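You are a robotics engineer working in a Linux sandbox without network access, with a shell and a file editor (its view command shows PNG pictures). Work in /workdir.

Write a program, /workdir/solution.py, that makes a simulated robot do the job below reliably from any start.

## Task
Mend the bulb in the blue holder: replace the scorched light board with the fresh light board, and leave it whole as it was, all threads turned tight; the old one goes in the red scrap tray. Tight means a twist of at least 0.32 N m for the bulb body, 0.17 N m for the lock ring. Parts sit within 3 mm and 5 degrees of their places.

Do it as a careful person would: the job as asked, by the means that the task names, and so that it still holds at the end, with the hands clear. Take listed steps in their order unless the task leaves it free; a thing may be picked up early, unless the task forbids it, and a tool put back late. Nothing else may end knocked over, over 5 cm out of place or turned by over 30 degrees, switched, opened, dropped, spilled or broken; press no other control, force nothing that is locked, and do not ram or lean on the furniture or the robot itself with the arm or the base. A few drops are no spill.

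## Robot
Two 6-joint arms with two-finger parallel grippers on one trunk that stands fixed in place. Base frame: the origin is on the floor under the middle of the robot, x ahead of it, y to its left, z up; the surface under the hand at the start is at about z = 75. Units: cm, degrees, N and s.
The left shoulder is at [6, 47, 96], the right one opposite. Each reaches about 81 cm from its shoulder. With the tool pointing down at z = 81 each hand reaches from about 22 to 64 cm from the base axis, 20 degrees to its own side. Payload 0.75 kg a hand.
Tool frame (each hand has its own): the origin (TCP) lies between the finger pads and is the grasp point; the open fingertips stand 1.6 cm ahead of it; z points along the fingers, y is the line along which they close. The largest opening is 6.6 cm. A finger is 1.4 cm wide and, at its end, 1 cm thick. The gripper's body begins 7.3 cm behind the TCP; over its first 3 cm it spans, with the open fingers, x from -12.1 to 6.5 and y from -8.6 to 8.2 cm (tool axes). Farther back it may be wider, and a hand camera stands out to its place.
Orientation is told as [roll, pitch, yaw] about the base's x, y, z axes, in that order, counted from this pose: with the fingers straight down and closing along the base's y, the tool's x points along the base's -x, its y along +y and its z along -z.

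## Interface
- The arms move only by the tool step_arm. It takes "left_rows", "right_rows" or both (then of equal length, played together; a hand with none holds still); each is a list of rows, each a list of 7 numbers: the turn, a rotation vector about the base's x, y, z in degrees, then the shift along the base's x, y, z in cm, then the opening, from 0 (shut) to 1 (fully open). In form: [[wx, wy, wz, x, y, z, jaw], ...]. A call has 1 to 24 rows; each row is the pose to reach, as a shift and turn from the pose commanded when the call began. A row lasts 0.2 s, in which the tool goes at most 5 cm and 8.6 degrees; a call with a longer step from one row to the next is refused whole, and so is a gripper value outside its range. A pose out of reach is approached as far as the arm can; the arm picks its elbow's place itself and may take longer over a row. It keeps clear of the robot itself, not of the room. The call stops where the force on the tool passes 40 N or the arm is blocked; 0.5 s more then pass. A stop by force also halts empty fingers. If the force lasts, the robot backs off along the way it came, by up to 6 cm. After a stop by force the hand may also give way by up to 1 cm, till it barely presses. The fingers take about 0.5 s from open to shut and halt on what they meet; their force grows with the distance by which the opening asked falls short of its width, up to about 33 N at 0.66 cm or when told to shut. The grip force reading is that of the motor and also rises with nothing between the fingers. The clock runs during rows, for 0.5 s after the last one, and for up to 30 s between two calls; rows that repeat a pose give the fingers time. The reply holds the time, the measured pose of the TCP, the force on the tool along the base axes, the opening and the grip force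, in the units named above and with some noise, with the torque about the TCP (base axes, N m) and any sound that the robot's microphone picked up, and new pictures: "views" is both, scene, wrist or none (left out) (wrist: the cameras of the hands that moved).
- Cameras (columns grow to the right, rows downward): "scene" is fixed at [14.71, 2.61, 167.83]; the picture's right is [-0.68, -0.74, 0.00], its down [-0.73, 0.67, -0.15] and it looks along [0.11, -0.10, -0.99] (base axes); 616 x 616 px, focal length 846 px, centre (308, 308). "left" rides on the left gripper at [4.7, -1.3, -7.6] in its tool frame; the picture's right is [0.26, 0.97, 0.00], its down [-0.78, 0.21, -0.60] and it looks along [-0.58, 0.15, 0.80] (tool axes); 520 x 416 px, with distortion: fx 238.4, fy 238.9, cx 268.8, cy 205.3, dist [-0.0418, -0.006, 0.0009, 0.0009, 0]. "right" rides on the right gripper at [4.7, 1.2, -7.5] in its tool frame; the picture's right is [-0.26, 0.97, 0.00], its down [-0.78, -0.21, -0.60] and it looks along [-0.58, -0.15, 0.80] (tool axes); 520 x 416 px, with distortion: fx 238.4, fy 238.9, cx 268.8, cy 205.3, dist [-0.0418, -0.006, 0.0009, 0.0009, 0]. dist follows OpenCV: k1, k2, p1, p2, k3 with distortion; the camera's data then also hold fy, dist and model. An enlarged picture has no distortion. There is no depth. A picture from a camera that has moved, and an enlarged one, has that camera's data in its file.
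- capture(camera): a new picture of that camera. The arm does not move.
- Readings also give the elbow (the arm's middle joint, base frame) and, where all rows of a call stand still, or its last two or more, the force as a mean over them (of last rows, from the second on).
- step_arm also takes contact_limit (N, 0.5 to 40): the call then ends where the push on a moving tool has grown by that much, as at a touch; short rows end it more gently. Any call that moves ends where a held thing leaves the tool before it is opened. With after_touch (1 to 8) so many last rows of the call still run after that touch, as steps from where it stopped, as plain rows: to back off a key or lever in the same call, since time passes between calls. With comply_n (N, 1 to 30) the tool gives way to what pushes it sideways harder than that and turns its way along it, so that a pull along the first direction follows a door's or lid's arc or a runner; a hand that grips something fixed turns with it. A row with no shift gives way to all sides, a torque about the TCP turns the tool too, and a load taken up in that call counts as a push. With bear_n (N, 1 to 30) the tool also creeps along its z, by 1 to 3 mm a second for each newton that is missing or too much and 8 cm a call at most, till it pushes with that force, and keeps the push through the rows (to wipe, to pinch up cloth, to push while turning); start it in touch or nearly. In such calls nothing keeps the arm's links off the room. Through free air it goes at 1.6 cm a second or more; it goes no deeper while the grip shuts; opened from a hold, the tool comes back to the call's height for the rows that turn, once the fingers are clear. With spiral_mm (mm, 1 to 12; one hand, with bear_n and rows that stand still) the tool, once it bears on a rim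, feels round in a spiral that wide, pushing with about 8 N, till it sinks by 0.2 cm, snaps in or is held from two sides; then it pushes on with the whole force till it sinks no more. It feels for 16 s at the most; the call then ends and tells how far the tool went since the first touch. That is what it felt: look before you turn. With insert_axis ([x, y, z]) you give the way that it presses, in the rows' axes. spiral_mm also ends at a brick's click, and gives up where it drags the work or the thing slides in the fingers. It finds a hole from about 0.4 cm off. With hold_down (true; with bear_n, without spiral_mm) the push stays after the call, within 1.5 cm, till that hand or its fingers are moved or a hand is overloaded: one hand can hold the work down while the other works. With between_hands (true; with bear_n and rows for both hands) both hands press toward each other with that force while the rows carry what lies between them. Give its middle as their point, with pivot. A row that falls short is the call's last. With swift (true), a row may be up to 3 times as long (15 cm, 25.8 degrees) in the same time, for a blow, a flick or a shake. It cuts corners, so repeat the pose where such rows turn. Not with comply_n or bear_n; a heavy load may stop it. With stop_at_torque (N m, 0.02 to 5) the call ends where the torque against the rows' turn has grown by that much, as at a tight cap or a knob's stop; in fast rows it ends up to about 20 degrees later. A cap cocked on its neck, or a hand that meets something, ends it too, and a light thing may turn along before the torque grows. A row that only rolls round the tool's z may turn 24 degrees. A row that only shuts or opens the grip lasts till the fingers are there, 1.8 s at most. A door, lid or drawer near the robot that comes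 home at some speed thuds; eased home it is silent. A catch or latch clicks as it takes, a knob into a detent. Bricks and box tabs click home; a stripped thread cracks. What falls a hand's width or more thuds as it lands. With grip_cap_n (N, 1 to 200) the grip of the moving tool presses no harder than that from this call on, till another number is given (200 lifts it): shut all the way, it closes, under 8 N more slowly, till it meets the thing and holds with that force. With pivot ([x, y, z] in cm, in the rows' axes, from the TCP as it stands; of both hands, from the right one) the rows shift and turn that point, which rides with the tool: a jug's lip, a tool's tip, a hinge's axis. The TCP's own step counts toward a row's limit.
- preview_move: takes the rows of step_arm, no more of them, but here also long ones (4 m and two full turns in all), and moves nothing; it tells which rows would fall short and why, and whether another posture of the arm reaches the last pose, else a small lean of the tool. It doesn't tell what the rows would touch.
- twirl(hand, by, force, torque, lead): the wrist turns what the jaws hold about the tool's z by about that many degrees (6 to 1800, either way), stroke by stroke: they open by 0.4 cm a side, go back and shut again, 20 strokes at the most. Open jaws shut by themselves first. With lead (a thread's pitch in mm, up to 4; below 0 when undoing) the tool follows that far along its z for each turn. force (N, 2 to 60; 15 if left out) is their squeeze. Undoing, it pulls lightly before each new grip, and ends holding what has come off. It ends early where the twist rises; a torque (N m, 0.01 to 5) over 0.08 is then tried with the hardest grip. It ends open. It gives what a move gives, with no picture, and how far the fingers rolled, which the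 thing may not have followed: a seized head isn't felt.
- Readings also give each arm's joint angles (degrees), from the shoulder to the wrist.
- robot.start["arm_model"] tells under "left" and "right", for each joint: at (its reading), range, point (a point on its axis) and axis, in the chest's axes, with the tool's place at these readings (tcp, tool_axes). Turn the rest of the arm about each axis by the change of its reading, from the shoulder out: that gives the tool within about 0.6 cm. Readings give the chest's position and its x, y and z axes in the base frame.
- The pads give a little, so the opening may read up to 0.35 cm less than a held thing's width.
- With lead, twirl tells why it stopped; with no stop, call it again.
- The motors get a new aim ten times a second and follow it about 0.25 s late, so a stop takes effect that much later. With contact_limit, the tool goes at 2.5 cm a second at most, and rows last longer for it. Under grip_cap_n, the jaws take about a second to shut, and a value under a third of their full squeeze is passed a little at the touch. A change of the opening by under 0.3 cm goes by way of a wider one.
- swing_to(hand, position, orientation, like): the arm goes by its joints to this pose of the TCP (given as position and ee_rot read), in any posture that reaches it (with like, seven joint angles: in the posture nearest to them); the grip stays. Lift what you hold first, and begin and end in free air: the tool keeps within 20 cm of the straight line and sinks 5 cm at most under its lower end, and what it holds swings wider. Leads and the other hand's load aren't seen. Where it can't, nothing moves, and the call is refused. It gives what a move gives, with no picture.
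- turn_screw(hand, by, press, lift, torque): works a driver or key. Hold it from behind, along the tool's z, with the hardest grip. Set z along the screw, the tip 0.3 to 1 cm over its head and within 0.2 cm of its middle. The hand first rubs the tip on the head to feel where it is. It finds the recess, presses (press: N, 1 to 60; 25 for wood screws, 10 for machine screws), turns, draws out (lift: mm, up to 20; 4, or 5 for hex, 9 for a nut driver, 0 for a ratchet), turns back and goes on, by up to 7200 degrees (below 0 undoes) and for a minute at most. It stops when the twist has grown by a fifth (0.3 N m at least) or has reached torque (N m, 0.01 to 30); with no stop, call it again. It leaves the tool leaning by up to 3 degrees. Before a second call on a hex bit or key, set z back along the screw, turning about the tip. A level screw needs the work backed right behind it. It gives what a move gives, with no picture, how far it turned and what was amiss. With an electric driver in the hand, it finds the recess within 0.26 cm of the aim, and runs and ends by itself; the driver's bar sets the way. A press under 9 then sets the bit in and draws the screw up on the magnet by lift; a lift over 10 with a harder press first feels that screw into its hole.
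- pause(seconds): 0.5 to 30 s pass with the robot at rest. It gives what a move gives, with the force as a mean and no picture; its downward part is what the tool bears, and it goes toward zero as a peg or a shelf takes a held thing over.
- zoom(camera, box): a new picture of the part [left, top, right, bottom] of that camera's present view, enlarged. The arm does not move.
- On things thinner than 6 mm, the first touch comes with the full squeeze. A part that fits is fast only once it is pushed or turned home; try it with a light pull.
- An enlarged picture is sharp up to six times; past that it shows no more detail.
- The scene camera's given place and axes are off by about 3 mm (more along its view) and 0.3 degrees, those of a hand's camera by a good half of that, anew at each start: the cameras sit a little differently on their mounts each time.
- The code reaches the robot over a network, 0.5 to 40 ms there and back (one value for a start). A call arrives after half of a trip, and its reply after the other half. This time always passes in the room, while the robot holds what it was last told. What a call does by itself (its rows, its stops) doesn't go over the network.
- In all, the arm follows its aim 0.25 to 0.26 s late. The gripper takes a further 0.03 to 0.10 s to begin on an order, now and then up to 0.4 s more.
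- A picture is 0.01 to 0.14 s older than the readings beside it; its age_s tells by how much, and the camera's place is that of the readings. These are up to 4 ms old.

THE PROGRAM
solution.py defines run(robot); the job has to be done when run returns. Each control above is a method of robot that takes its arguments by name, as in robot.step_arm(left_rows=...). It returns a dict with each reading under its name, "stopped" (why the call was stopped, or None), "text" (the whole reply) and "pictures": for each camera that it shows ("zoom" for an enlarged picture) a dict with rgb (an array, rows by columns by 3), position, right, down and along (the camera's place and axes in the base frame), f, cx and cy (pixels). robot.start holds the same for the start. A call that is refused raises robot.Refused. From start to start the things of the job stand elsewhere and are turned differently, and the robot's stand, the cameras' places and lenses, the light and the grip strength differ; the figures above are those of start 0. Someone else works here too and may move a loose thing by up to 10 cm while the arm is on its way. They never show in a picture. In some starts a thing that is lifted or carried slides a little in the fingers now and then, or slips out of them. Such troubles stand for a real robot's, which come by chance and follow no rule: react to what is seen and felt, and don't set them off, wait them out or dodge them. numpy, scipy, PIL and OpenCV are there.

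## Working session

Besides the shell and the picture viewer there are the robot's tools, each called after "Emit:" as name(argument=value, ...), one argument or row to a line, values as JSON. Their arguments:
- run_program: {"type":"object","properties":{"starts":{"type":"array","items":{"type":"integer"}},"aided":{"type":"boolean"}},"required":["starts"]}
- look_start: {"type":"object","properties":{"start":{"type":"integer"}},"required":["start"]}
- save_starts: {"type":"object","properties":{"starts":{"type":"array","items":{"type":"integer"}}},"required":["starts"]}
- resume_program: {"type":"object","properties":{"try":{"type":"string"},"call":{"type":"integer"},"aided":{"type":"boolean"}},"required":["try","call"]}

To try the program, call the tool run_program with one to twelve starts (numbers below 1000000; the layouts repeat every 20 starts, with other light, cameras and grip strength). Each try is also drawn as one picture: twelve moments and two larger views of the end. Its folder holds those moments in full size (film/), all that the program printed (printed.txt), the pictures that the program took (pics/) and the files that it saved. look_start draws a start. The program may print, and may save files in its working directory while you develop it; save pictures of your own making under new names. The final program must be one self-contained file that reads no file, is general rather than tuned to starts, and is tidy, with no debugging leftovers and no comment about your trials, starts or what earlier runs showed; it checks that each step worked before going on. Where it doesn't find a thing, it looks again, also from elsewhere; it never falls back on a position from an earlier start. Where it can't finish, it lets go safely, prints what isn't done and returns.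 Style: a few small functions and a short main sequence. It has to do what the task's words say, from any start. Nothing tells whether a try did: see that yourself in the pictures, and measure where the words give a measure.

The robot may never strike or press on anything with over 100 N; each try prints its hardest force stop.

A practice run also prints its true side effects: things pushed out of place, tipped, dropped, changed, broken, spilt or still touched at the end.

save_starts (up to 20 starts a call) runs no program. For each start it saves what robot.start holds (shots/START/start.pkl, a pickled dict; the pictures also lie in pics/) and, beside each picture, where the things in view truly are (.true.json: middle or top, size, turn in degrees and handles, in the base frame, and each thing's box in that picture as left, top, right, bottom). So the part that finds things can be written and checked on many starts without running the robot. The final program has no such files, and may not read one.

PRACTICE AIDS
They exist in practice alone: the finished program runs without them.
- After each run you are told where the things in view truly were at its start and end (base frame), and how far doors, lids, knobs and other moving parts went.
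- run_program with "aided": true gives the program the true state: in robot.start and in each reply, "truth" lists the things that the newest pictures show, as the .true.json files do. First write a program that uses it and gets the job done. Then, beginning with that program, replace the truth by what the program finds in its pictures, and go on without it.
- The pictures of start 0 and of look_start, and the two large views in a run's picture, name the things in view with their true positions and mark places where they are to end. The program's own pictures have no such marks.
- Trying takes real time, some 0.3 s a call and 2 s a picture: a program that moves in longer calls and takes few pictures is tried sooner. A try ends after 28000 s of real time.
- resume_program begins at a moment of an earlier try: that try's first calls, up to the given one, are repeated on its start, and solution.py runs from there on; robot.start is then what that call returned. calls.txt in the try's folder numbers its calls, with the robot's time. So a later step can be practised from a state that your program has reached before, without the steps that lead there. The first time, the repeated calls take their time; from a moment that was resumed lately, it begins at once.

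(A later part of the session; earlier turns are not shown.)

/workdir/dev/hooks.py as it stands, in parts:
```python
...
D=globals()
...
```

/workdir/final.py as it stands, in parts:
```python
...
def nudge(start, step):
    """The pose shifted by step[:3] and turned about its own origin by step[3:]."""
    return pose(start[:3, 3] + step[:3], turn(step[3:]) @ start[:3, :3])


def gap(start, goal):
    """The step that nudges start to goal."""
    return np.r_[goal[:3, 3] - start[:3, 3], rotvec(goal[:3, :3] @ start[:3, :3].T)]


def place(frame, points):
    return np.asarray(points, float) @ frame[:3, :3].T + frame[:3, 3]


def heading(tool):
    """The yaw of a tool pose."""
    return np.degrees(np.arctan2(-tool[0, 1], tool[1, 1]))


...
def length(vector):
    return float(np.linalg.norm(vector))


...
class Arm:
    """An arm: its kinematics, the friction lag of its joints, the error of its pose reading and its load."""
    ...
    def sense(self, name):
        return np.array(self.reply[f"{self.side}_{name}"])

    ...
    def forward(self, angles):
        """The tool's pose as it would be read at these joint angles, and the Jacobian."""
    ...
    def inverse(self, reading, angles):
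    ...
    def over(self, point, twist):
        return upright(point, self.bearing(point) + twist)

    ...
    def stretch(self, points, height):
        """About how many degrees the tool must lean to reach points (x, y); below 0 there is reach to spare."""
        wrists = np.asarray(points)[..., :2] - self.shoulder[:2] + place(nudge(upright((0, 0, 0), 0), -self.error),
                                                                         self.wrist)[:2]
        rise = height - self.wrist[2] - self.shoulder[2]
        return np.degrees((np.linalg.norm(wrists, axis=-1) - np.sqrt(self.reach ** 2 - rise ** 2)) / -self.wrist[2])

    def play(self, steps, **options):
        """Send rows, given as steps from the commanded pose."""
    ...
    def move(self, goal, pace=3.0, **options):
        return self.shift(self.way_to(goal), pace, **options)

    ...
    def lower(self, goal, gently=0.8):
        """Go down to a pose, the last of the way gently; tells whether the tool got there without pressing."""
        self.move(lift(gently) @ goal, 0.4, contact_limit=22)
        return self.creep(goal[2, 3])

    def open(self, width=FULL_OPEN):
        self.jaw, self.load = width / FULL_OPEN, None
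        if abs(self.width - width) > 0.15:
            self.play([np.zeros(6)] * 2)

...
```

```bash
cd /workdir; cut -c1-250 runs/019_start0/printed.txt | grep -v '^\s*$' | head -150
```

```text
  0     0 > find_holder 
  7     7 < find_holder = None [36.15 -5.18 84.4 ] t0.0 yaw -0.1
  7     7 > search  fresh board
 10     7  < locate  fresh board = [ 33.23 -19.    75.28] t0.3  [0.91 1.  ] TRUE [ 33.1  -18.3   75.02] t0 y46.0 (0)
 10     7 < search = [ 33.23 -19.    75.28] t0.3 
 10     7 > search  scrap tray
 13     7  < locate  scrap tray = [39.3  10.55 75.76] t1.3  [0.86] TRUE [39.3 11.3 75. ] t0 y-108.0 (0)
 13     7 < search = [39.3  10.55 75.76] t1.3 
 13     7 > calibrate  left
 15    12  cal fit [ 0.45  2.07 -0.93  4.84  3.44  1.84] [0.11 0.96]
 30    25 < calibrate = True error [-0.27 -1.18  0.27 -2.89  0.39 -1.84] mount [ 0.06  0.05  0.23 -0.04  0.18 -0.  ]
 30    25 > calibrate  right
 39    39  cal fit [-0.02  0.63  0.22 -1.19 -0.97 -0.8 ] [0.12 0.   0.02]
 48    46 < calibrate = True error [ 0.23 -0.07 -0.27 -3.4  -5.79  1.48] mount [ 0.11 -0.17 -0.01  0.01  0.05  0.04]
 48    46 > feel_height  right
 62    59  creep [89.35 10 0.15] False 0.82:2 0.70:2 0.54:1 0.53:5 0.53:7 0.52:10 | tool [36.14 -5.24 90.52] t0.3 tw2 F[ 0.2 -0.1 10.1] Mz0.03 w0.00 
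 63    59 < feel_height = None error [ 0.23 -0.07 -0.54 -3.4  -5.79  1.48]
 63    59 > take_off  right dome
 70    66  < take_hold  right = True tool [36.21 -5.09 86.32] t0.1 tw3 F[-4.9 -5.9  0. ] Mz-0.04 w5.79 TRUE [36.  -4.5 84.5] t0 y-90.0 (0)
 72    68  HEARD pop
 77    72  creep [87.02 25 0.15] True 6.33:-7 6.59:-3 6.61:-4 6.74:-4 6.87:-4 6.95:-4 6.99:-4 | tool [36.22 -5.15 86.99] t0.2 tw3 F[ 0.7  1.6 -3.8] Mz-0.02 w5.79 TRUE [36.  -4.5 85.1] t0 y-90.0 (0)
 78    73 > park  right [right]
 78    73  < free_spot  [right] = [ 28.65 -13.68  75.  ] room 4.6 stretch [-57.0]
 81    78  > set_down  right [ 28.65 -13.68  75.  ] -94.21
 82    78   < check_load right = True held [-0.03 -0.02 -0.09  0.16  1.97  0.  ] [0.82] -> [ 28.61 -14.07  80.61] t2.0 TRUE [ 28.4 -13.7  80.6] t1 y123.0 (0)
 89    85   creep [76.16] False 7.08:3 6.89:2 6.81:6 6.80:11 6.73:12 | tool [ 28.56 -13.51  76.73] t2.0 tw-144 F[-2.9 -2.3 12.1] Mz0.05 w5.79 TRUE [ 28.2 -13.2  75. ] t1 y124.0 (0)
 91    87  < set_down = True 
 91    87 > take_off  right lock ring
 97    95  < take_hold  right = True tool [36.19 -5.19 86.1 ] t0.1 tw-157 F[-2.  -4.3  2.5] Mz0.08 w5.03 
 98    96  roll -20 tool [36.25 -5.2  86.09] t0.4 tw-138 F[-1.8 -1.7  5.2] Mz-0.21 w5.03 aimtilt 0.6  -90.0
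 99   101  roll -300 tool [36.15 -5.14 86.15] t0.3 tw162 F[-1.8 -1.6  5.4] Mz-0.07 w5.02 aimtilt 0.8  -90.0
105   110  < take_hold  right = True tool [36.15 -5.23 86.24] t0.2 tw-157 F[-3.  -2.7  0.1] Mz0.02 w5.08 
106   111  roll -20 tool [36.21 -5.24 86.24] t0.2 tw-137 F[1.1 0.6 2.3] Mz-0.05 w5.08 aimtilt 0.6  -90.0
107   116  roll -300 tool [36.13 -5.13 86.31] t0.2 tw162 F[2.  3.8 4.8] Mz-0.03 w5.05 aimtilt 0.9  -90.0
116   126  < take_hold  right = True tool [36.19 -5.13 86.65] t0.3 tw-157 F[-1.  -2.4  1.9] Mz0.05 w5.11 
117   128  roll -20 tool [36.25 -5.14 86.67] t0.3 tw-138 F[-5.3 -6.6 -0.6] Mz-0.10 w5.11 aimtilt 1.4  -90.0
118   132  roll -300 tool [36.21 -5.1  86.76] t0.6 tw162 F[-2.1 -3.2 -0.7] Mz-0.01 w5.11 aimtilt 1.5  -90.0
123   136  creep [87.46 10 0.15] True 6.85:-3 7.01:-4 7.22:-4 7.37:-4 7.54:-4 | tool [36.29 -5.05 87.54] t0.3 tw163 F[ 1.2  0.9 -4.3] Mz-0.04 w5.11 
124   137 > park  right [right]
124   137  < free_spot  [right] = [ 27.65 -23.18  75.  ] room 4.3 stretch [-79.3]
127   143  > set_down  right [ 27.65 -23.18  75.  ] 27.73
128   143   < check_load right = True held [ 0.03  0.01  0.21 -0.6   0.91 -0.  ] [0.51 0.56] -> [ 27.33 -23.56  80.37] t0.9 TRUE [ 27.1 -23.3  80.6] t1 y-39.0 (0)
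136   151   creep [76.61] False 7.56:3 7.36:2 7.15:2 6.94:10 6.89:12 6.87:13 | tool [ 27.51 -23.21  76.87] t1.3 tw-10 F[-1.3 -2.  13.4] Mz0.05 w5.11 TRUE [ 27.  -22.9  75. ] t0 y-39.0 (0)
138   154  < set_down = True 
138   154 > take_off  left scorched board
148   168  HEARD pop
148   168  < take_hold  left = True tool [36.14 -5.09 86.08] t2.4 tw2 F[-1.6  4.2  1.1] Mz-0.01 w1.11 
153   172  HEARD snap
160   177  creep [86.78 25 0.15] False 6.12:-0 6.21:-1 6.50:-4 6.53:2 6.09:4 6.07:2 6.07:4 5.53:7 6.07:9 6.07:6 6.07:6 6.54:9 | tool [36.2  -5.21 86.54] t1.7 tw2 F[-3.   7.   9.3] Mz0.04 w1.11 
163   186  STOP stopped in row 2 (left hand): the force on the tool passed its limit at 40 N (the readings are 
164   187  STOP stopped in row 2 (left hand): the force on the tool passed its limit at 42 N (the readings are 
165   187  < on_bulb  left = [36.21 -5.21 84.12] t0.0 fit [ 0.06 -0.03  0.17  0.01 -0.    0.  ] [0.75 0.88] TRUE [36.   -4.5  83.92] t0 y-90.0 (0)
173   196  HEARD pop
173   196  < take_hold  left = True tool [36.17 -5.19 86.22] t2.8 tw2 F[ 4.5 -6.4  1.9] Mz-0.01 w1.14 TRUE [36.   -4.6  84.02] t0 y-90.0 (0)
175   197  creep [86.92 25 0.15] True 6.66:-2 7.03:-1 | tool [36.19 -5.28 87.03] t2.9 tw2 F[-6.5 12.3 -1. ] Mz-0.04 w1.14 TRUE [36.   -4.6  84.92] t0 y-90.0 (0)
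176   198 > scrap 
179   201  < locate  scrap tray = [39.27 10.8  75.75] t0.8  [0.64] TRUE [39.3 11.3 75. ] t0 y-108.0 (0)
179   201  > set_down  left [39.27 10.80 75.40] -17.59
180   201   < check_load left = True held [ 0.04 -0.01 -0.15  0.39  6.87  0.01] [0.59 0.74] -> [39.52 10.48 86.92] t3.5 TRUE [39.4  11.2  86.72] t1 y-46.0 (0)
188   210   creep [76.79] False 7.82:3 7.81:5 7.66:7 7.56:9 7.54:11 7.52:15 | tool [39.11 10.91 77.52] t7.8 tw39 F[-4.3  4.9 15.4] Mz0.08 w1.14 TRUE [39.1  11.6  75.42] t0 y-45.0 (0)
190   212  < set_down = True 
191   212  < locate  scorched board = [39.25 10.43 75.42] t1.0  [0.96 0.99] TRUE [39.1  11.2  75.42] t0 y-45.0 (0)
191   212 > press_in  fresh board 0.80
191   212  > fetch  right fresh board
199   223   < locate  fresh board = [ 33.51 -18.58  74.86] t1.0  [0.96 0.99] TRUE [ 33.1  -18.3   75.02] t0 y46.0 (0)
201   224   < locate  fresh board = [ 33.53 -18.66  74.83] t1.5  [0.92 0.94] TRUE [ 33.1  -18.3   75.02] t0 y46.0 (0)
206   229   creep [76.98] True 7.05:2 6.96:3 | tool [ 33.46 -18.73  76.96] t0.3 tw-42 F[1.  1.  2.9] Mz0.04 w2.97 
208   232  < fetch = True 
212   236  < check_load right = True held [-0.14 -0.04 -0.02  0.18 -1.75 -0.  ] [1.   0.96] -> [35.96 -5.2  85.72] t1.1 TRUE [35.7  -4.7  85.72] t1 y102.0 (0)
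214   237  < check_load right = True held [-0.13 -0.04 -0.03  0.22 -1.41 -0.  ] [0.67 0.99] -> [36.25 -5.2  85.92] t0.3 TRUE [36.   -4.7  85.92] t1 y102.0 (0)
221   242  HEARD snap
231   249  creep [85.65 16 0.15] False 6.75:2 6.57:2 6.46:6 6.27:4 6.24:2 6.16:4 6.09:10 6.09:10 6.08:13 6.07:14 6.04:12 5.96:14 5.95:14 5.80:15 5.75:16 5.76:17 | tool [36.3  -4.99 85.76] t0.7 tw3 F[-1.  -1.7 17.4] Mz0.04 w1.13 TRUE [36.   -4.5  83.9
233   256  STOP stopped in row 2 (right hand): the force on the tool passed its limit at 56 N (the readings are
234   257  STOP stopped in row 2 (right hand): the force on the tool passed its limit at 44 N (the readings are
235   257  < on_bulb  right = [36.28 -5.02 83.97] t0.4 fit [ 0.13  0.16  0.02 -0.3  -0.18  0.  ] [0.96 0.96] TRUE [36.   -4.5  84.02] t0 y102.0 (0)
235   257 > screw_on 
235   257  > fetch  right lock ring
237   264   STOP stopped in row 2 (right hand): the force on the tool passed its limit at 45 N (the readings are
238   265   STOP stopped in row 3 (right hand): the force on the tool passed its limit at 44 N (the readings are
239   266   STOP stopped in row 3 (right hand): the force on the tool passed its limit at 60 N (the readings are
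240   267   STOP stopped in row 3 (right hand): the force on the tool passed its limit at 46 N (the readings are
241   268   STOP stopped in row 3 (right hand): the force on the tool passed its limit at 45 N (the readings are
242   269   STOP stopped in row 3 (right hand): the force on the tool passed its limit at 59 N (the readings are
245   272   < locate  lock ring = [ 27.41 -23.09  74.67] t0.8  [0.61 0.63] TRUE [ 27.  -22.9  75. ] t0 y-39.0 (0)
248   274   < locate  lock ring = [ 27.51 -23.16  74.69] t1.3  [0.68 0.61] TRUE [ 27.  -22.9  75. ] t0 y-39.0 (0)
250   277   creep [76.69] True 6.71:3 | tool [ 27.31 -23.16  76.71] t0.2 tw-9 F[-0.9 -0.6  2.8] Mz0.02 w6.34 
252   279  < fetch = True 
256   285  < check_load right = True held [-0.14 -0.05 -0.04  0.93 -1.67 -0.  ] [0.36 0.68] -> [35.78 -5.24 86.76] t3.1 TRUE [35.7 -4.7 86.7] t3 y134.0 (0)
259   287  < check_load right = True held [-0.13 -0.04 -0.09  2.41 -0.76 -0.03] [0.48 0.56] -> [36.19 -5.17 86.18] t2.0 TRUE [36.  -4.6 86.2] t1 y134.0 (0)
268   294  creep [86.05 8 0.15] False 6.57:1 6.38:1 6.35:2 6.32:6 6.32:7 6.29:6 6.28:9 | tool [36.2  -5.05 86.28] t2.5 tw151 F[-0.3 -0.8  9.4] Mz0.03 w5.11 TRUE [36.  -4.5 84.5] t0 y135.0 (0)
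269   295  roll 30 tool [36.26 -5.08 86.15] t1.9 tw122 F[ 1.2  3.  11.4] Mz0.11 w5.13 aimtilt 1.8 TRUE [36.  -4.5 84.4] t0 y106.0 (0) -90.0
269   295  > tighten 
275   301   < take_hold  right = True tool [36.18 -5.1  86.53] t0.5 tw163 F[3.  4.3 5.9] Mz-0.01 w5.07 TRUE [36.  -4.5 84.4] t0 y106.0 (0)
277   303   roll 10 tool [36.18 -5.09 86.52] t0.5 tw154 F[-0.6 -0.3  4.5] Mz0.09 w5.07 aimtilt 2.4 TRUE [36.  -4.5 84.4] t0 y97.0 (0) -90.0
278   308   roll 284 tool [36.21 -5.16 86.2 ] t1.8 tw-131 F[-4.  -4.7  0. ] Mz0.04 w5.08 aimtilt 2.2 TRUE [36.  -4.5 84.3] t0 y174.0 (0) -90.0
283   316   < take_hold  right = True tool [36.13 -5.16 86.43] t0.4 tw163 F[1.9 3.9 5.8] Mz0.00 w5.07 TRUE [36.  -4.5 84.3] t0 y175.0 (0)
285   317   roll 10 tool [36.13 -5.15 86.44] t0.2 tw154 F[-0.6  0.1  4.1] Mz0.11 w5.07 aimtilt 2.1 TRUE [36.  -4.5 84.3] t0 y166.0 (0) -90.0
286   322   roll 284 tool [36.19 -5.19 86.09] t2.3 tw-132 F[-0.2  1.4  0.1] Mz0.05 w5.05 aimtilt 2.1 TRUE [36.  -4.5 84.2] t0 y-116.0 (0) -90.0
293   332   < take_hold  right = True tool [36.05 -5.17 86.2 ] t0.3 tw163 F[ 0.2  0.1 -1.4] Mz-0.03 w5.03 TRUE [36.  -4.5 84.2] t0 y-90.0 (0)
295   333   roll 10 tool [36.07 -5.16 86.19] t0.2 tw154 F[-0.4  0.2  8.9] Mz0.09 w5.03 aimtilt 2.6 TRUE [36.  -4.5 84.2] t0 y-99.0 (0) -90.0
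296   336   STOP stopped in row 10 (right hand): the torque grew by the amount asked; the commanded pose is now 
296   336   roll 284 tool [36.18 -4.94 86.16] t2.7 tw66 F[-1.8 -2.4  0.2] Mz-0.07 w5.03 aimtilt 0.0 TRUE [36.  -4.5 84.2] t0 y174.0 (0) -90.0
301   341   < take_hold  right = True tool [36.03 -5.18 86.15] t0.2 tw163 F[-4.2 -4.7  2.6] Mz-0.07 w5.09 TRUE [36.  -4.5 84.2] t0 y174.0 (0)
303   343   roll 10 tool [36.03 -5.15 86.14] t0.1 tw154 F[2.2 2.9 9.1] Mz0.10 w5.09 aimtilt 1.3 TRUE [36.  -4.5 84.2] t0 y165.0 (0) -90.0
304   344   STOP stopped in row 4 (right hand): the torque grew by the amount asked; the commanded pose is now t
304   344   roll 284 tool [36.01 -5.08 86.04] t0.9 tw124 F[-2.6 -2.4 -1.3] Mz-0.35 w5.04 aimtilt 0.0 TRUE [36.  -4.5 84.2] t0 y138.0 (0) -90.0
304   344  > take_off  right lock ring
310   353   < take_hold  right = True tool [36.22 -5.09 86.24] t0.1 tw-157 F[-6.4 -7.1  1.8] Mz-0.02 w5.08 TRUE [36.  -4.5 84.2] t0 y138.0 (0)
311   354   roll -20 tool [36.23 -5.07 86.25] t0.2 tw-138 F[-6.8 -7.2  1.8] Mz-0.13 w5.08 aimtilt 1.8 TRUE [36.  -4.5 84.2] t0 y157.0 (0) -90.0
312   359   roll -300 tool [36.19 -5.11 86.23] t0.9 tw162 F[-3.8 -5.8  1.8] Mz-0.05 w5.05 aimtilt 0.9 TRUE [36.  -4.5 84.3] t0 y96.0 (0) -90.0
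322   371   < take_hold  right = True tool [36.18 -5.28 86.24] t0.2 tw-157 F[5.9 6.8 0.3] Mz-0.04 w5.05 TRUE [36.  -4.5 84.3] t0 y95.0 (0)
323   372   roll -20 tool [36.22 -5.31 86.26] t0.1 tw-138 F[-1.7  0.6 -5. ] Mz-0.10 w5.05 aimtilt 2.0 TRUE [36.  -4.5 84.3] t0 y115.0 (0) -90.0
324   377   roll -300 tool [36.06 -5.18 86.39] t0.8 tw162 F[4.4 5.3 0.1] Mz-0.06 w5.05 aimtilt 1.1 TRUE [36.  -4.5 84.4] t0 y54.0 (0) -90.0
330   386   < take_hold  right = True tool [36.23 -5.07 86.51] t0.2 tw-157 F[-0.8  0.1 -3.7] Mz-0.06 w5.08 TRUE [36.  -4.5 84.4] t0 y54.0 (0)
331   387   roll -20 tool [36.23 -5.07 86.52] t0.1 tw-137 F[-3.2 -4.1 -7.2] Mz-0.11 w5.08 aimtilt 2.9 TRUE [36.  -4.5 84.4] t0 y74.0 (0) -90.0
332   392   roll -300 tool [36.44 -5.02 86.79] t1.3 tw162 F[ 2.3  1.7 -2.9] Mz0.01 w5.08 aimtilt 1.6 TRUE [36.2 -4.4 84.7] t1 y14.0 (0) -90.0
340   398   creep [87.49 10 0.15] True 6.81:-3 6.85:-3 7.04:-4 7.07:-3 7.11:-3 7.26:-3 7.35:-4 7.53:-4 | tool [36.42 -5.06 87.53] t0.8 tw163 F[ 0.3  1.8 -4.3] Mz-0.01 w5.08 TRUE [36.2 -4.4 85.5] t1 y14.0 (0)
343   400  < check_load right = True held [ 0.01 -0.01  0.02 -0.61  1.37  0.  ] [0.38 0.71] -> [36.42 -5.09 88.33] t2.3 TRUE [36.2 -4.5 88.3] t1 y3.0 (0)
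346   402  < check_load right = True held [ 0.   -0.01  0.04 -0.22  1.04  0.  ] [0.4  0.74] -> [36.1  -5.08 85.95] t0.7 TRUE [35.9 -4.5 85.9] t2 y4.0 (0)
355   408  creep [86.10 8 0.15] False 6.91:2 6.73:1 6.60:3 6.59:7 6.59:10 | tool [36.14 -5.11 86.59] t0.9 tw153 F[1.3 1.2 9.5] Mz0.00 w5.07 TRUE [36.  -4.5 84.5] t0 y7.0 (0)
356   410  roll 30 tool [36.17 -5.05 86.56] t0.6 tw124 F[-0.9 -2.5  9.7] Mz0.05 w5.07 aimtilt 1.0 TRUE [36.  -4.5 84.4] t0 y-23.0 (0) -90.0
356   410  > tighten 
364   417   < take_hold  right = True tool [36.19 -5.13 86.68] t0.2 tw163 F[-4.4 -5.6  0.9] Mz0.00 w5.02 TRUE [36.  -4.5 84.4] t0 y-22.0 (0)
366   419   roll 10 tool [36.18 -5.12 86.67] t0.2 tw153 F[-2.7 -4.   2.3] Mz0.04 w5.02 aimtilt 0.6 TRUE [36.  -4.5 84.4] t0 y-32.0 (0) -90.0
367   425   roll 283 tool [36.25 -5.07 86.57] t1.5 tw-130 F[2.5 2.3 9.1] Mz0.12 w5.02 aimtilt 1.9 TRUE [36.  -4.5 84.3] t0 y45.0 (0) -90.0
368   425   roll 3 tool [36.26 -5.07 86.57] t1.4 tw-133 F[0.5 0.  7. ] Mz0.06 w5.02 aimtilt 1.9 TRUE [36.  -4.5 84.3] t0 y42.0 (0) -90.0
374   433   < take_hold  right = True tool [36.14 -5.14 86.47] t0.1 tw163 F[-3.2 -4.6  0. ] Mz-0.06 w5.04 TRUE [36.  -4.5 84.3] t0 y43.0 (0)
376   435   roll 10 tool [36.12 -5.11 86.46] t0.4 tw153 F[-3.3 -4.   1.1] Mz0.04 w5.04 aimtilt 0.7 TRUE [36.  -4.5 84.3] t0 y33.0 (0) -90.0
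377   440   roll 283 tool [36.22 -5.07 86.42] t1.5 tw-130 F[-2.2 -3.3  4.1] Mz0.08 w5.04 aimtilt 1.7 TRUE [36.  -4.5 84.2] t0 y112.0 (0) -90.0
383   448   < take_hold  right = True tool [36.17 -5.11 86.34] t0.5 tw163 F[-4.3 -5.2 -0.2] Mz-0.03 w5.04 TRUE [36.  -4.5 84.2] t0 y112.0 (0)
385   450   roll 10 tool [36.17 -5.09 86.33] t0.3 tw154 F[-1.4 -0.9  2.5] Mz0.08 w5.04 aimtilt 0.8 TRUE [36.  -4.5 84.2] t0 y103.0 (0) -90.0
386   452   STOP stopped in row 10 (right hand): the torque grew by the amount asked; the commanded pose is now 
386   452   roll 284 tool [36.19 -5.07 86.24] t2.0 tw59 F[-2.  -1.8  0.3] Mz-0.33 w5.04 aimtilt 0.0 TRUE [36.  -4.5 84.2] t0 y11.0 (0) -90.0
391   458   < take_hold  right = True tool [36.14 -5.17 86.12] t0.2 tw163 F[5.7 8.7 1.3] Mz-0.06 w5.08 TRUE [36.  -4.5 84.2] t0 y11.0 (0)
393   459   roll 10 tool [36.12 -5.13 86.08] t0.2 tw157 F[3.4 3.2 6.5] Mz0.57 w5.08 aimtilt 1.7 TRUE [36.  -4.5 84.2] t0 y6.0 (0) -90.0
394   460   STOP stopped in row 4 (right hand): the torque grew by the amount asked; the commanded pose is now t
394   460   roll 287 tool [37.11 -5.03 86.12] t2.6 tw138 F[4.2 5.  0.2] Mz-0.35 w4.97 aimtilt 0.0 TRUE [36.  -4.5 84.2] t0 y11.0 (0) -90.0
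394   460  > take_off  right lock ring
400   469   < take_hold  right = True tool [36.17 -5.24 86.12] t0.1 tw-157 F[-2.6 -2.6  3.3] Mz0.01 w5.10 TRUE [36.  -4.5 84.2] t0 y11.0 (0)
401   471   roll -20 tool [36.22 -5.25 86.14] t0.1 tw-138 F[-0.7 -0.7  1. ] Mz-0.15 w5.10 aimtilt 0.6 TRUE [36.  -4.5 84.2] t0 y30.0 (0) -90.0
402   475   roll -300 tool [36.08 -5.19 86.22] t0.3 tw163 F[-1.2 -1.7  2.5] Mz-0.07 w5.10 aimtilt 0.5 TRUE [36.  -4.5 84.3] t0 y-29.0 (0) -90.0
408   484   < take_hold  right = True tool [36.22 -5.04 86.46] t0.1 tw-157 F[-5.1 -6.4  0.4] Mz-0.03 w5.04 TRUE [36.  -4.5 84.3] t0 y-29.0 (0)
409   486   roll -20 tool [36.22 -5.04 86.47] t0.1 tw-138 F[-4.2 -6.6 -0.2] Mz-0.11 w5.04 aimtilt 1.4 TRUE [36.  -4.5 84.3] t0 y-10.0 (0) -90.0
410   490   roll -300 tool [36.24 -5.05 86.56] t0.3 tw163 F[0.1 0.5 5.4] Mz-0.04 w5.04 aimtilt 1.1 TRUE [36.  -4.5 84.4] t0 y-69.0 (0) -90.0
416   499   < take_hold  right = True tool [36.15 -5.25 86.36] t0.2 tw-157 F[0.6 0.7 3.2] Mz0.04 w5.02 TRUE [36.  -4.5 84.4] t0 y-70.0 (0)
417   500   roll -20 tool [36.2  -5.26 86.36] t0.3 tw-138 F[-0.5 -0.9  2.9] Mz-0.04 w5.02 aimtilt 0.7 TRUE [36.  -4.5 84.4] t0 y-50.0 (0) -90.0
418   505   roll -300 tool [36.03 -5.19 86.39] t0.4 tw162 F[-0.9 -0.5  1.9] Mz-0.04 w5.02 aimtilt 0.6 TRUE [36.  -4.5 84.5] t1 y-110.0 (0) -90.0
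422   508   creep [87.09 10 0.15] True 6.61:-3 6.72:-4 6.90:-4 7.09:-3 | tool [36.08 -5.11 87.09] t0.3 tw163 F[ 1.5  3.8 -3. ] Mz-0.02 w5.02 TRUE [36.  -4.4 85.1] t1 y-110.0 (0)
425   510  < check_load right = True held [ 0.19 -0.02 -0.17 -0.22  2.15  0.  ] [0.4 0.7] -> [36.32 -5.18 88.22] t2.5 TRUE [36.1 -4.6 88.1] t0 y-120.0 (0)
427   511  < check_load right = True held [ 0.18 -0.02 -0.17  0.65  2.09  0.02] [0.45 0.64] -> [36.05 -5.25 86.26] t1.0 TRUE [35.9 -4.7 86.1] t2 y-120.0 (0)
```

```bash
cd /workdir; python3 -c "
import pickle,numpy as np
s=pickle.load(open('shots/0/start.pkl','rb'))
m=s['arm_model']['left']
for k,v in m.items(): print(k,v)
"; cat > solution.py <<'E'
import numpy as np
exec(open('/workdir/final.py').read()) if False else None
E
cat final.py > solution.py; cat >> solution.py <<'E'

def run(robot):
    np.set_printoptions(precision=2,suppress=True,linewidth=200)
    a=Arm(robot,'right')
    print('reach',a.reach,a.wrist)
    for d in (50,54,56,57,58,58.5,59,59.5,60,61):
        p=a.shoulder[:2]+d*np.array([np.cos(.85),np.sin(.85)])
        g=a.over((*p,100),0)
        try:
            r=robot.swing_to(hand='right',position=[float(v) for v in g[:3,3]],orientation=[0,0,float(heading(g))])
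        except robot.Refused as e:
            print(d,'refused',str(e)[:150]); continue
        a.reply=r
        print(d,'wristdist cmd %.2f'%length(place(g,a.wrist)-a.shoulder),'read %.2f'%length(place(a.reading,a.wrist)-a.shoulder),r['right_joint angles'],gap(g,a.reading))
    for z in (86,77):
      out=[]
      for d in np.arange(55,64,.25):
        p=a.shoulder[:2]+d*np.array([np.cos(.85),np.sin(.85)])
        g2=a.over((*p,z),0)
        g0=a.over((*(a.shoulder[:2]+50*np.array([np.cos(.85),np.sin(.85)])),100),0)
        if not out: robot.swing_to(hand='right',position=[float(v) for v in g0[:3,3]],orientation=[0,0,float(heading(g0))])
        st=gap(g0,g2)
        r=robot.preview_move(right_rows=[[*map(float,st[3:]),*map(float,st[:3]),1]])
        out.append(1)
        if 'short' in r['text'] and 'no row' not in r['text'].lower(): print(z,d,'wristdist %.2f'%length(place(g2,a.wrist)-a.shoulder),'stretch %.1f'%a.stretch(p,z),r['text'][:200]); break
E
```

```text
at [54.28, 27.32, 0.01, 62.42, -0.05, 91.29, 53.98]
range [[-175.0, 175.0], [-104.0, 70.0], [0.0, 0.0], [2.0, 178.0], [-175.0, 175.0], [-105.0, 126.0], [-175.0, 175.0]]
point [[6.0, 47.0, -4.8], [6.0, 47.0, 0.0], [6.0, 47.0, 0.0], [17.13, 31.53, 23.92], [28.8, 15.29, 24.01], [34.64, 7.17, 24.06], [34.54, 7.33, 13.58]]
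axis [[0.0, 0.0, -1.0], [0.8119, 0.5838, 0.0], [0.0, 0.0, 0.0], [0.8119, 0.5838, 0.0], [-0.5838, 0.8119, -0.0045], [0.8119, 0.5838, 0.0009], [0.0098, -0.0152, 0.9998]]
slides [False, False, False, False, False, False, False]
tcp [34.45, 7.47, 4.08]
tool_axes [[-0.9999, 0.0044, 0.0091], [0.0046, 0.9999, 0.0152], [-0.009, 0.0152, -0.9998]]
```

Emit:
run_program(
  starts=[0],
  aided=true,
)

```text
start 0: the program ran to its end; ended at 3 s after 57 calls; force stops 0; side effects: none; picture: runs/020_start0/film.png
truly, at the start (base frame, cm): bulb body middle [36.0, -4.5, 80.8], turned -90.0 degrees; fresh light board middle [33.1, -18.3, 76.1], turned 46.0 degrees; milky dome middle [36.0, -4.5, 86.6], turned -90.0 degrees; red scrap tray top [39.3, 11.3, 75.4], turned -108.0 degrees; red scrap tray middle [39.3, 11.3, 76.1], turned -108.0 degrees; spring stand iron plug middle [53.7, -14.0, 80.1], turned 90.0 degrees; iron strip switch middle [53.6, -2.5, 78.1], turned to -12.0 degrees (shut -12.0, open 12.0); short stand iron plug middle [53.7, -8.0, 80.1], turned 90.0 degrees; empty bulb housing middle [60.1, 22.8, 76.9], turned 71.0 degrees; worn green sponge middle [66.8, 3.8, 78.0]; spring stand iron cord middle [67.1, -4.8, 78.0]; teal sponge middle [69.7, 11.4, 78.3]; short stand iron cord middle [68.1, -6.3, 77.1]; bottle cap middle [76.6, 10.8, 91.3], turned -90.0 degrees; spare led board middle [72.0, -0.1, 79.3], turned -93.0 degrees; flux brush middle [69.1, -8.9, 77.0], turned -85.0 degrees
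truly, at the end (base frame, cm): bulb body middle [36.0, -4.5, 80.8], turned -90.0 degrees; fresh light board middle [33.1, -18.3, 76.1], turned 46.0 degrees; milky dome middle [36.0, -4.5, 86.6], turned -90.0 degrees; red scrap tray top [39.3, 11.3, 75.4], turned -108.0 degrees; short stand iron plug middle [53.7, -8.0, 80.1], turned 90.0 degrees; spring stand iron plug middle [53.7, -14.0, 80.1], turned 90.0 degrees; red scrap tray middle [39.3, 11.3, 76.1], turned -108.0 degrees; iron strip switch middle [53.6, -2.5, 78.1], turned to -12.0 degrees (shut -12.0, open 12.0); spring stand iron cord middle [67.1, -4.8, 78.0]; short stand iron cord middle [68.1, -6.3, 77.1]; worn green sponge middle [66.8, 3.8, 78.0]; flux brush middle [69.1, -8.9, 77.0], turned -85.0 degrees; empty bulb housing middle [60.1, 22.8, 76.9], turned 71.0 degrees; spare led board middle [72.0, -0.1, 79.3], turned -93.0 degrees; spare bulb diffuser middle [74.5, -8.0, 78.3], turned -90.0 degrees; teal sponge middle [69.7, 11.4, 78.3]
truly, parts that move: iron strip switch turns from -12 (shut) to 12 (open) degrees: -12 at the start, -12 to -12 on the way, -12 at the end
reach 60.28909089452655 [ -0.02   0.   -19.97]
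50 wristdist cmd 55.47 read 55.27 [48.7, 29.9, 0.0, 59.7, 0.3, 91.6, 0.4] [-0.24 -0.19 -0.71 -0.7   1.02 -0.4 ]
54 refused it found no way there; nothing moved
56 refused it found no way there; nothing moved
57 refused it found no way there; nothing moved
58 refused it found no way there; nothing moved
58.5 refused it found no way there; nothing moved
59 refused it found no way there; nothing moved
59.5 refused it found no way there; nothing moved
60 refused it found no way there; nothing moved
61 refused it found no way there; nothing moved
86 60.25 wristdist 61.09 stretch 2.3 right hand would fall short: row 1 (row 1: joint 2 at its end (1 is at the shoulder); short by 1.0 cm and 0.0 degrees; no clear posture reaches the last pose from here; it does with the tool turned by
77 60.5 wristdist 60.52 stretch 0.7 right hand would fall short: row 1 (row 1: joint 2 at its end (1 is at the shoulder); short by 0.9 cm and 0.0 degrees; no clear posture reaches the last pose from here; it does with the tool turned by
```

```bash
cd /workdir; cat final.py > solution.py; cat >> solution.py <<'E'

def run(robot):
    np.set_printoptions(precision=2,suppress=True,linewidth=200)
    for side in ('left','right'):
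        a=Arm(robot,side); sg=np.sign(a.shoulder[1])
        for d,z in ((38,100),(56,92)):
            p=a.shoulder[:2]+d*np.array([np.cos(.6),-sg*np.sin(.6)])
            a.move(a.over((*p,100),0)); a.move(a.over((*p,z),0))
            out=[]
            for amp,n in ((3,3),(-3,3),(3,3),(-3,1),(3,1)):
                q=a.joints; o=a.forward(q)[0]
                dq=amp*np.array([1,-1,1,1,1,1.])
                a.play([gap(o,a.forward(q+dq*(k+1)/n)[0]) for k in range(n)] if n>1 else [gap(o,a.forward(q+dq*.5)[0]),gap(o,a.forward(q+dq)[0])])
                out.append((dq-(a.joints-q))*np.sign(dq)/2)
            print(side,d,np.mean(out[1:3],0),np.mean(out[3:],0))
        a.move(a.over((27,sg*41,102),0))
E
```

```text
(no output)
```

Emit:
run_program(
  starts=[0,1,2,6],
  aided=true,
)

```text
start 0: the program ran to its end; ended at 39 s after 30 calls; force stops 0; side effects: none; picture: runs/021_start0/film.png
truly, at the start (base frame, cm): bulb body middle [36.0, -4.5, 80.8], turned -90.0 degrees; fresh light board middle [33.1, -18.3, 76.1], turned 46.0 degrees; milky dome middle [36.0, -4.5, 86.6], turned -90.0 degrees; red scrap tray top [39.3, 11.3, 75.4], turned -108.0 degrees; red scrap tray middle [39.3, 11.3, 76.1], turned -108.0 degrees; spring stand iron plug middle [53.7, -14.0, 80.1], turned 90.0 degrees; iron strip switch middle [53.6, -2.5, 78.1], turned to -12.0 degrees (shut -12.0, open 12.0); short stand iron plug middle [53.7, -8.0, 80.1], turned 90.0 degrees; empty bulb housing middle [60.1, 22.8, 76.9], turned 71.0 degrees; worn green sponge middle [66.8, 3.8, 78.0]; spring stand iron cord middle [67.1, -4.8, 78.0]; teal sponge middle [69.7, 11.4, 78.3]; short stand iron cord middle [68.1, -6.3, 77.1]; bottle cap middle [76.6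, 10.8, 91.3], turned -90.0 degrees; spare led board middle [72.0, -0.1, 79.3], turned -93.0 degrees; flux brush middle [69.1, -8.9, 77.0], turned -85.0 degrees
truly, at the end (base frame, cm): bulb body middle [36.0, -4.5, 80.8], turned -90.0 degrees; fresh light board middle [33.1, -18.3, 76.1], turned 46.0 degrees; milky dome middle [36.0, -4.5, 86.6], turned -90.0 degrees; red scrap tray top [39.3, 11.3, 75.4], turned -108.0 degrees; red scrap tray middle [39.3, 11.3, 76.1], turned -108.0 degrees; red probe lead middle [55.5, 56.2, 75.3]; spring stand iron plug middle [53.7, -14.0, 80.1], turned 90.0 degrees
truly, parts that move: iron strip switch turns from -12 (shut) to 12 (open) degrees: -12 at the start, -12 to -12 on the way, -12 at the end
left 38 [0.01 0.52 0.42 0.3  0.34 0.04] [-0.04  0.64  0.63  0.35  0.18  0.11]
left 56 [-0.02  0.9   0.48  0.34  0.27 -0.01] [-0.07  1.05  0.84  0.21 -0.06  0.08]
right 38 [0.04 0.6  0.43 0.35 0.2  0.15] [0.06 0.67 0.52 0.32 0.26 0.21]
right 56 [-0.12  0.91  0.41  0.26  0.24 -0.11] [-0.11  1.    0.64  0.33  0.14  0.12]

start 1: the program ran to its end; ended at 39 s after 30 calls; force stops 0; side effects: none; picture: runs/021_start1/film.png
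truly, at the start (base frame, cm): bulb body middle [36.0, 0.5, 80.8], turned -90.0 degrees; fresh light board middle [29.1, -9.0, 76.1], turned 176.0 degrees; milky dome middle [36.0, 0.5, 86.6], turned -90.0 degrees; red scrap tray top [32.4, 12.2, 75.4], turned -72.0 degrees; red scrap tray middle [32.4, 12.2, 76.1], turned -72.0 degrees; iron strip switch middle [53.6, 2.5, 78.1], turned to -12.0 degrees (shut -12.0, open 12.0); short stand iron plug middle [53.7, -3.0, 80.1], turned 90.0 degrees; spring stand iron plug middle [53.7, -9.0, 80.1], turned 90.0 degrees; empty bulb housing middle [60.1, 27.8, 76.9], turned 71.0 degrees; worn green sponge middle [66.8, 8.8, 78.0]
truly, at the end (base frame, cm): bulb body middle [36.0, 0.5, 80.8], turned -90.0 degrees; fresh light board middle [29.1, -9.0, 76.1], turned 176.0 degrees; milky dome middle [36.0, 0.5, 86.6], turned -90.0 degrees; red scrap tray top [32.4, 12.2, 75.4], turned -72.0 degrees; red scrap tray middle [32.4, 12.2, 76.1], turned -72.0 degrees; empty bulb housing middle [60.1, 27.8, 76.9], turned 71.0 degrees; red probe lead middle [55.5, 61.2, 75.3]
truly, parts that move: iron strip switch turns from -12 (shut) to 12 (open) degrees: -12 at the start, -12 to -12 on the way, -12 at the end
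left 38 [ 0.07  0.51  0.31  0.27  0.23 -0.01] [0.02 0.59 0.34 0.25 0.26 0.11]
left 56 [0.04 0.81 0.23 0.25 0.34 0.13] [-0.06  0.72  0.05  0.2   0.4   0.2 ]
right 38 [ 0.05  0.55  0.36  0.28  0.31 -0.  ] [0.1  0.68 0.54 0.26 0.19 0.02]
right 56 [0.01 0.88 0.45 0.2  0.1  0.  ] [-0.07  0.84  0.33  0.28  0.2   0.25]

start 2: the program ran to its end; ended at 39 s after 30 calls; force stops 0; side effects: none; picture: runs/021_start2/film.png
truly, at the start (base frame, cm): bulb body middle [41.0, 0.5, 80.8], turned -90.0 degrees; fresh light board middle [35.1, 12.9, 76.1], turned 75.0 degrees; milky dome middle [41.0, 0.5, 86.6], turned -90.0 degrees; red scrap tray top [49.4, 16.0, 75.4], turned -77.0 degrees; spring stand iron plug middle [58.7, -9.0, 80.1], turned 90.0 degrees; short stand iron plug middle [58.7, -3.0, 80.1], turned 90.0 degrees; iron strip switch middle [58.6, 2.5, 78.1], turned to -12.0 degrees (shut -12.0, open 12.0); red scrap tray middle [49.4, 16.0, 76.1], turned -77.0 degrees
truly, at the end (base frame, cm): bulb body middle [41.0, 0.5, 80.8], turned -90.0 degrees; fresh light board middle [35.1, 12.9, 76.1], turned 75.0 degrees; milky dome middle [41.0, 0.5, 86.6], turned -90.0 degrees; red scrap tray top [49.4, 16.0, 75.4], turned -77.0 degrees; red scrap tray middle [49.4, 16.0, 76.1], turned -77.0 degrees
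truly, parts that move: iron strip switch turns from -12 (shut) to 12 (open) degrees: -12 at the start, -12 to -12 on the way, -12 at the end
left 38 [0.12 0.66 0.51 0.19 0.11 0.25] [0.05 0.62 0.53 0.23 0.1  0.12]
left 56 [0.   0.88 0.5  0.16 0.07 0.09] [-0.02  0.96  0.52  0.14  0.18  0.14]
right 38 [-0.01  0.5   0.3   0.24  0.38  0.09] [-0.1   0.51  0.22  0.31  0.55  0.03]
right 56 [0.   0.87 0.26 0.3  0.28 0.05] [-0.09  1.13  0.8   0.39  0.01 -0.02]

start 6: the program ran to its end; ended at 39 s after 30 calls; force stops 0; side effects: none; picture: runs/021_start6/film.png
truly, at the start (base frame, cm): fresh light board middle [45.5, -20.4, 76.1], turned -33.0 degrees; milky dome middle [46.0, -4.5, 86.6], turned -90.0 degrees; red scrap tray top [43.9, 11.6, 75.4], turned -75.0 degrees; red scrap tray middle [43.9, 11.6, 76.1], turned -75.0 degrees; spring stand iron plug middle [63.7, -14.0, 80.1], turned 90.0 degrees; short stand iron plug middle [63.7, -8.0, 80.1], turned 90.0 degrees; iron strip switch middle [63.6, -2.5, 78.1], turned to -12.0 degrees (shut -12.0, open 12.0)
truly, at the end (base frame, cm): fresh light board middle [45.5, -20.4, 76.1], turned -33.0 degrees; milky dome middle [46.0, -4.5, 86.6], turned -90.0 degrees; red scrap tray top [43.9, 11.6, 75.4], turned -75.0 degrees
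truly, parts that move: iron strip switch turns from -12 (shut) to 12 (open) degrees: -12 at the start, -12 to -12 on the way, -12 at the end
left 38 [0.12 0.42 0.29 0.14 0.34 0.12] [-0.04  0.74  0.67  0.37  0.14 -0.05]
left 56 [0.02 0.84 0.19 0.26 0.36 0.04] [-0.02  0.88  0.37  0.22  0.27  0.25]
right 38 [ 0.03  0.62  0.57  0.33  0.15 -0.11] [-0.    0.6   0.57  0.35  0.24  0.08]
right 56 [0.12 1.07 0.78 0.23 0.2  0.19] [-0.03  0.74  0.22  0.22  0.45  0.01]
```

```bash
cd /workdir; cat final.py > solution.py; cat >> solution.py <<'E'

def run(robot):
    import pickle
    rng=np.random.default_rng(1); D=[]
    for side in ('left','right'):
        a=Arm(robot,side); sg=np.sign(a.shoulder[1])
        a.move(a.over((27,sg*41,102),0))
    for side in ('left','right'):
        a=Arm(robot,side); sg=np.sign(a.shoulder[1])
        cmd=a.over((30,sg*35,102),0)
        a.reply=robot.swing_to(hand=side,position=[float(v) for v in cmd[:3,3]],orientation=[0,0,float(heading(cmd))],like=[float(v) for v in a.sense('joint angles')])
        def go(g,pace):
            nonlocal cmd
            st=gap(cmd,g); n=int(np.clip(np.ceil(max(length(st[:3])/pace,length(st[3:])/6)),1,24))
            ok=a.play([st*(k+1)/n for k in range(n)]); cmd=g
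            assert ok and 'short' not in a.reply['text'],a.reply['text']
            D.append(dict(side=side,cmd=cmd,read=a.reading,q=a.sense('joint angles'),pace=pace,F=a.sense('ft_force')))
        for d,z,tw in ((34,95,0),(42,95,100),(50,94,-100),(55,94,0),(56.5,93,150),(50,94,0)):
            p=a.shoulder[:2]+d*np.array([np.cos(.9),-sg*np.sin(.9)])
            g=a.over((*p,z),tw)
            half=nudge(cmd,gap(cmd,g)/2); go(half,3); go(g,3)
            q0=a.inverse(g,a.joints)
            for s in ((1,1,1,1,1,1),(-1,-1,-1,-1,-1,-1),(1,-1,1,-1,1,-1),(-1,1,-1,1,-1,1),(1,1,1,1,1,1)):
                go(a.forward(q0+np.array(s)*(1,1.6,1.3,1,1,1))[0],0.7)
        go(a.over((30,sg*35,102),0),3)
    pickle.dump((D,{k:v for k,v in robot.start.items() if k!='truth'}),open('sag.pkl','wb'))
E
```

```text
(no output)
```

Emit:
run_program(
  starts=[0,6],
  aided=true,
)

```text
start 0: the program crashed; ended at 31 s after 18 calls; force stops 0; side effects: none; picture: runs/022_start0/film.png
truly, at the start (base frame, cm): bulb body middle [36.0, -4.5, 80.8], turned -90.0 degrees; fresh light board middle [33.1, -18.3, 76.1], turned 46.0 degrees; milky dome middle [36.0, -4.5, 86.6], turned -90.0 degrees; red scrap tray top [39.3, 11.3, 75.4], turned -108.0 degrees; red scrap tray middle [39.3, 11.3, 76.1], turned -108.0 degrees; spring stand iron plug middle [53.7, -14.0, 80.1], turned 90.0 degrees; iron strip switch middle [53.6, -2.5, 78.1], turned to -12.0 degrees (shut -12.0, open 12.0); short stand iron plug middle [53.7, -8.0, 80.1], turned 90.0 degrees; empty bulb housing middle [60.1, 22.8, 76.9], turned 71.0 degrees; worn green sponge middle [66.8, 3.8, 78.0]; spring stand iron cord middle [67.1, -4.8, 78.0]; teal sponge middle [69.7, 11.4, 78.3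]; short stand iron cord middle [68.1, -6.3, 77.1]; bottle cap middle [76.6, 10.8, 91.3], turned -90.0 degrees; spare led board middle [72.0, -0.1, 79.3], turned -93.0 degrees; flux brush middle [69.1, -8.9, 77.0], turned -85.0 degrees
truly, at the end (base frame, cm): bulb body middle [36.0, -4.5, 80.8], turned -90.0 degrees; fresh light board middle [33.1, -18.3, 76.1], turned 46.0 degrees; milky dome middle [36.0, -4.5, 86.6], turned -90.0 degrees; red scrap tray top [39.3, 11.3, 75.4], turned -108.0 degrees; red scrap tray middle [39.3, 11.3, 76.1], turned -108.0 degrees; iron strip switch middle [53.6, -2.5, 78.1], turned to -12.0 degrees (shut -12.0, open 12.0); short stand iron plug middle [53.7, -8.0, 80.1], turned 90.0 degrees; empty bulb housing middle [60.1, 22.8, 76.9], turned 71.0 degrees; spring stand iron plug middle [53.7, -14.0, 80.1], turned 90.0 degrees; worn green sponge middle [66.8, 3.8, 78.0]; teal sponge middle [69.7, 11.4, 78.3]; spring stand iron cord middle [67.1, -4.8, 78.0]; desoldering pump middle [65.6, 32.5, 76.3], turned -173.0 degrees; short stand iron cord middle [68.1, -6.3, 77.1]; spare led board middle [72.0, -0.1, 79.3], turned -93.0 degrees; bottle cap middle [76.6, 10.8, 91.3], turned -90.0 degrees
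truly, parts that move: iron strip switch turns from -12 (shut) to 12 (open) degrees: -12 at the start, -12 to -12 on the way, -12 at the end
Traceback (most recent call last):
  File "solution.py", line 1054, in run
    half=nudge(cmd,gap(cmd,g)/2); go(half,3); go(g,3)
                                  ~~^^^^^^^^
  File "solution.py", line 1049, in go
    assert ok and 'short' not in a.reply['text'],a.reply['text']
           ^^^^^^^^^^^^^^^^^^^^^^^^^^^^^^^^^^^^^
AssertionError: t: 30.6
left_position: [33.55, 11.63, 92.87]
left_ee_rot: [2.6, -2.3, 124.6]
left_ft_force: [-4.1, 5.9, -1.5]
left_moment: [-0.08, -0.15, 0.01]
left_gripper_width: 6.61
left_gripper_force: 0.0
left_joint angles: [51.0, 22.5, 0.0, 84.2, 2.4, 75.8, 175.0]
left_elbow: [16.97, 33.65, 121.48]
left hand out of reach, approached as far as the arm can: row 14 (row 14: joint 6 at its end (1 is at the shoulder); short by 0.3 cm and 3.0 degrees)
right_position: [26.91, -41.06, 102.33]
right_ee_rot: [0.4, -0.5, 15.9]
right_ft_force: [1.6, 0.7, -0.4]
right_moment: [-0.02, -0.02, 0.02]
right_gripper_width: 6.6
right_gripper_force: 0.0
right_joint angles: [15.3, -26.9, 0.0, 122.9, 0.4, 83.6, -0.6]
right_elbow: [-2.0, -49.12, 125.42]
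left joints allow a turn about the tool's z of: [350.0, 0.0]
chest position: [-0.0, 0.0, 95.99]
chest axes: [[1.0, 0.0, 0.0], [0.0, 1.0, 0.0], [0.0, 0.0, 1.0]]

start 6: the program crashed; ended at 31 s after 18 calls; force stops 0; side effects: none; picture: runs/022_start6/film.png
truly, at the start (base frame, cm): fresh light board middle [45.5, -20.4, 76.1], turned -33.0 degrees; milky dome middle [46.0, -4.5, 86.6], turned -90.0 degrees; red scrap tray top [43.9, 11.6, 75.4], turned -75.0 degrees; red scrap tray middle [43.9, 11.6, 76.1], turned -75.0 degrees; spring stand iron plug middle [63.7, -14.0, 80.1], turned 90.0 degrees; short stand iron plug middle [63.7, -8.0, 80.1], turned 90.0 degrees; iron strip switch middle [63.6, -2.5, 78.1], turned to -12.0 degrees (shut -12.0, open 12.0)
truly, at the end (base frame, cm): fresh light board middle [45.5, -20.4, 76.1], turned -33.0 degrees; milky dome middle [46.0, -4.5, 86.6], turned -90.0 degrees; red scrap tray top [43.9, 11.6, 75.4], turned -75.0 degrees; red scrap tray middle [43.9, 11.6, 76.1], turned -75.0 degrees; iron strip switch middle [63.6, -2.5, 78.1], turned to -12.0 degrees (shut -12.0, open 12.0); short stand iron plug middle [63.7, -8.0, 80.1], turned 90.0 degrees; spring stand iron plug middle [63.7, -14.0, 80.1], turned 90.0 degrees; empty bulb housing middle [70.1, 22.8, 76.9], turned 71.0 degrees
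truly, parts that move: iron strip switch turns from -12 (shut) to 12 (open) degrees: -12 at the start, -12 to -12 on the way, -12 at the end
Traceback (most recent call last):
  File "solution.py", line 1054, in run
    half=nudge(cmd,gap(cmd,g)/2); go(half,3); go(g,3)
                                  ~~^^^^^^^^
  File "solution.py", line 1049, in go
    assert ok and 'short' not in a.reply['text'],a.reply['text']
           ^^^^^^^^^^^^^^^^^^^^^^^^^^^^^^^^^^^^^
AssertionError: t: 31.3
left_position: [33.6, 11.47, 92.99]
left_ee_rot: [2.7, -2.4, 124.5]
left_ft_force: [-4.9, 5.7, -1.8]
left_moment: [-0.11, -0.15, -0.03]
left_gripper_width: 6.61
left_gripper_force: 0.1
left_joint angles: [51.0, 22.7, 0.0, 83.6, 2.6, 76.3, 174.9]
left_elbow: [16.74, 33.83, 121.54]
left hand out of reach, approached as far as the arm can: row 14 (row 14: joint 6 at its end (1 is at the shoulder); short by 0.3 cm and 4.0 degrees)
right_position: [26.78, -41.17, 102.41]
right_ee_rot: [0.5, -0.3, 15.8]
right_ft_force: [1.6, 0.1, 0.7]
right_moment: [0.0, 0.04, -0.01]
right_gripper_width: 6.62
right_gripper_force: 0.0
right_joint angles: [15.2, -27.1, 0.0, 122.9, 0.5, 83.9, -0.7]
right_elbow: [-2.26, -49.51, 125.57]
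left joints allow a turn about the tool's z of: [350.0, 0.0]
chest position: [0.0, 0.0, 95.99]
chest axes: [[1.0, 0.0, 0.0], [0.0, 1.0, 0.0], [0.0, 0.0, 1.0]]
```

```bash
cd /workdir; sed -i 's/((34,95,0),(42,95,100),(50,94,-100),(55,94,0),(56.5,93,150),(50,94,0))/((34,95,0),(42,95,100),(50,94,0),(53,94,-100),(55,94,0),(56.5,93,150),(50,94,10))/' solution.py
```

```text
(no output)
```

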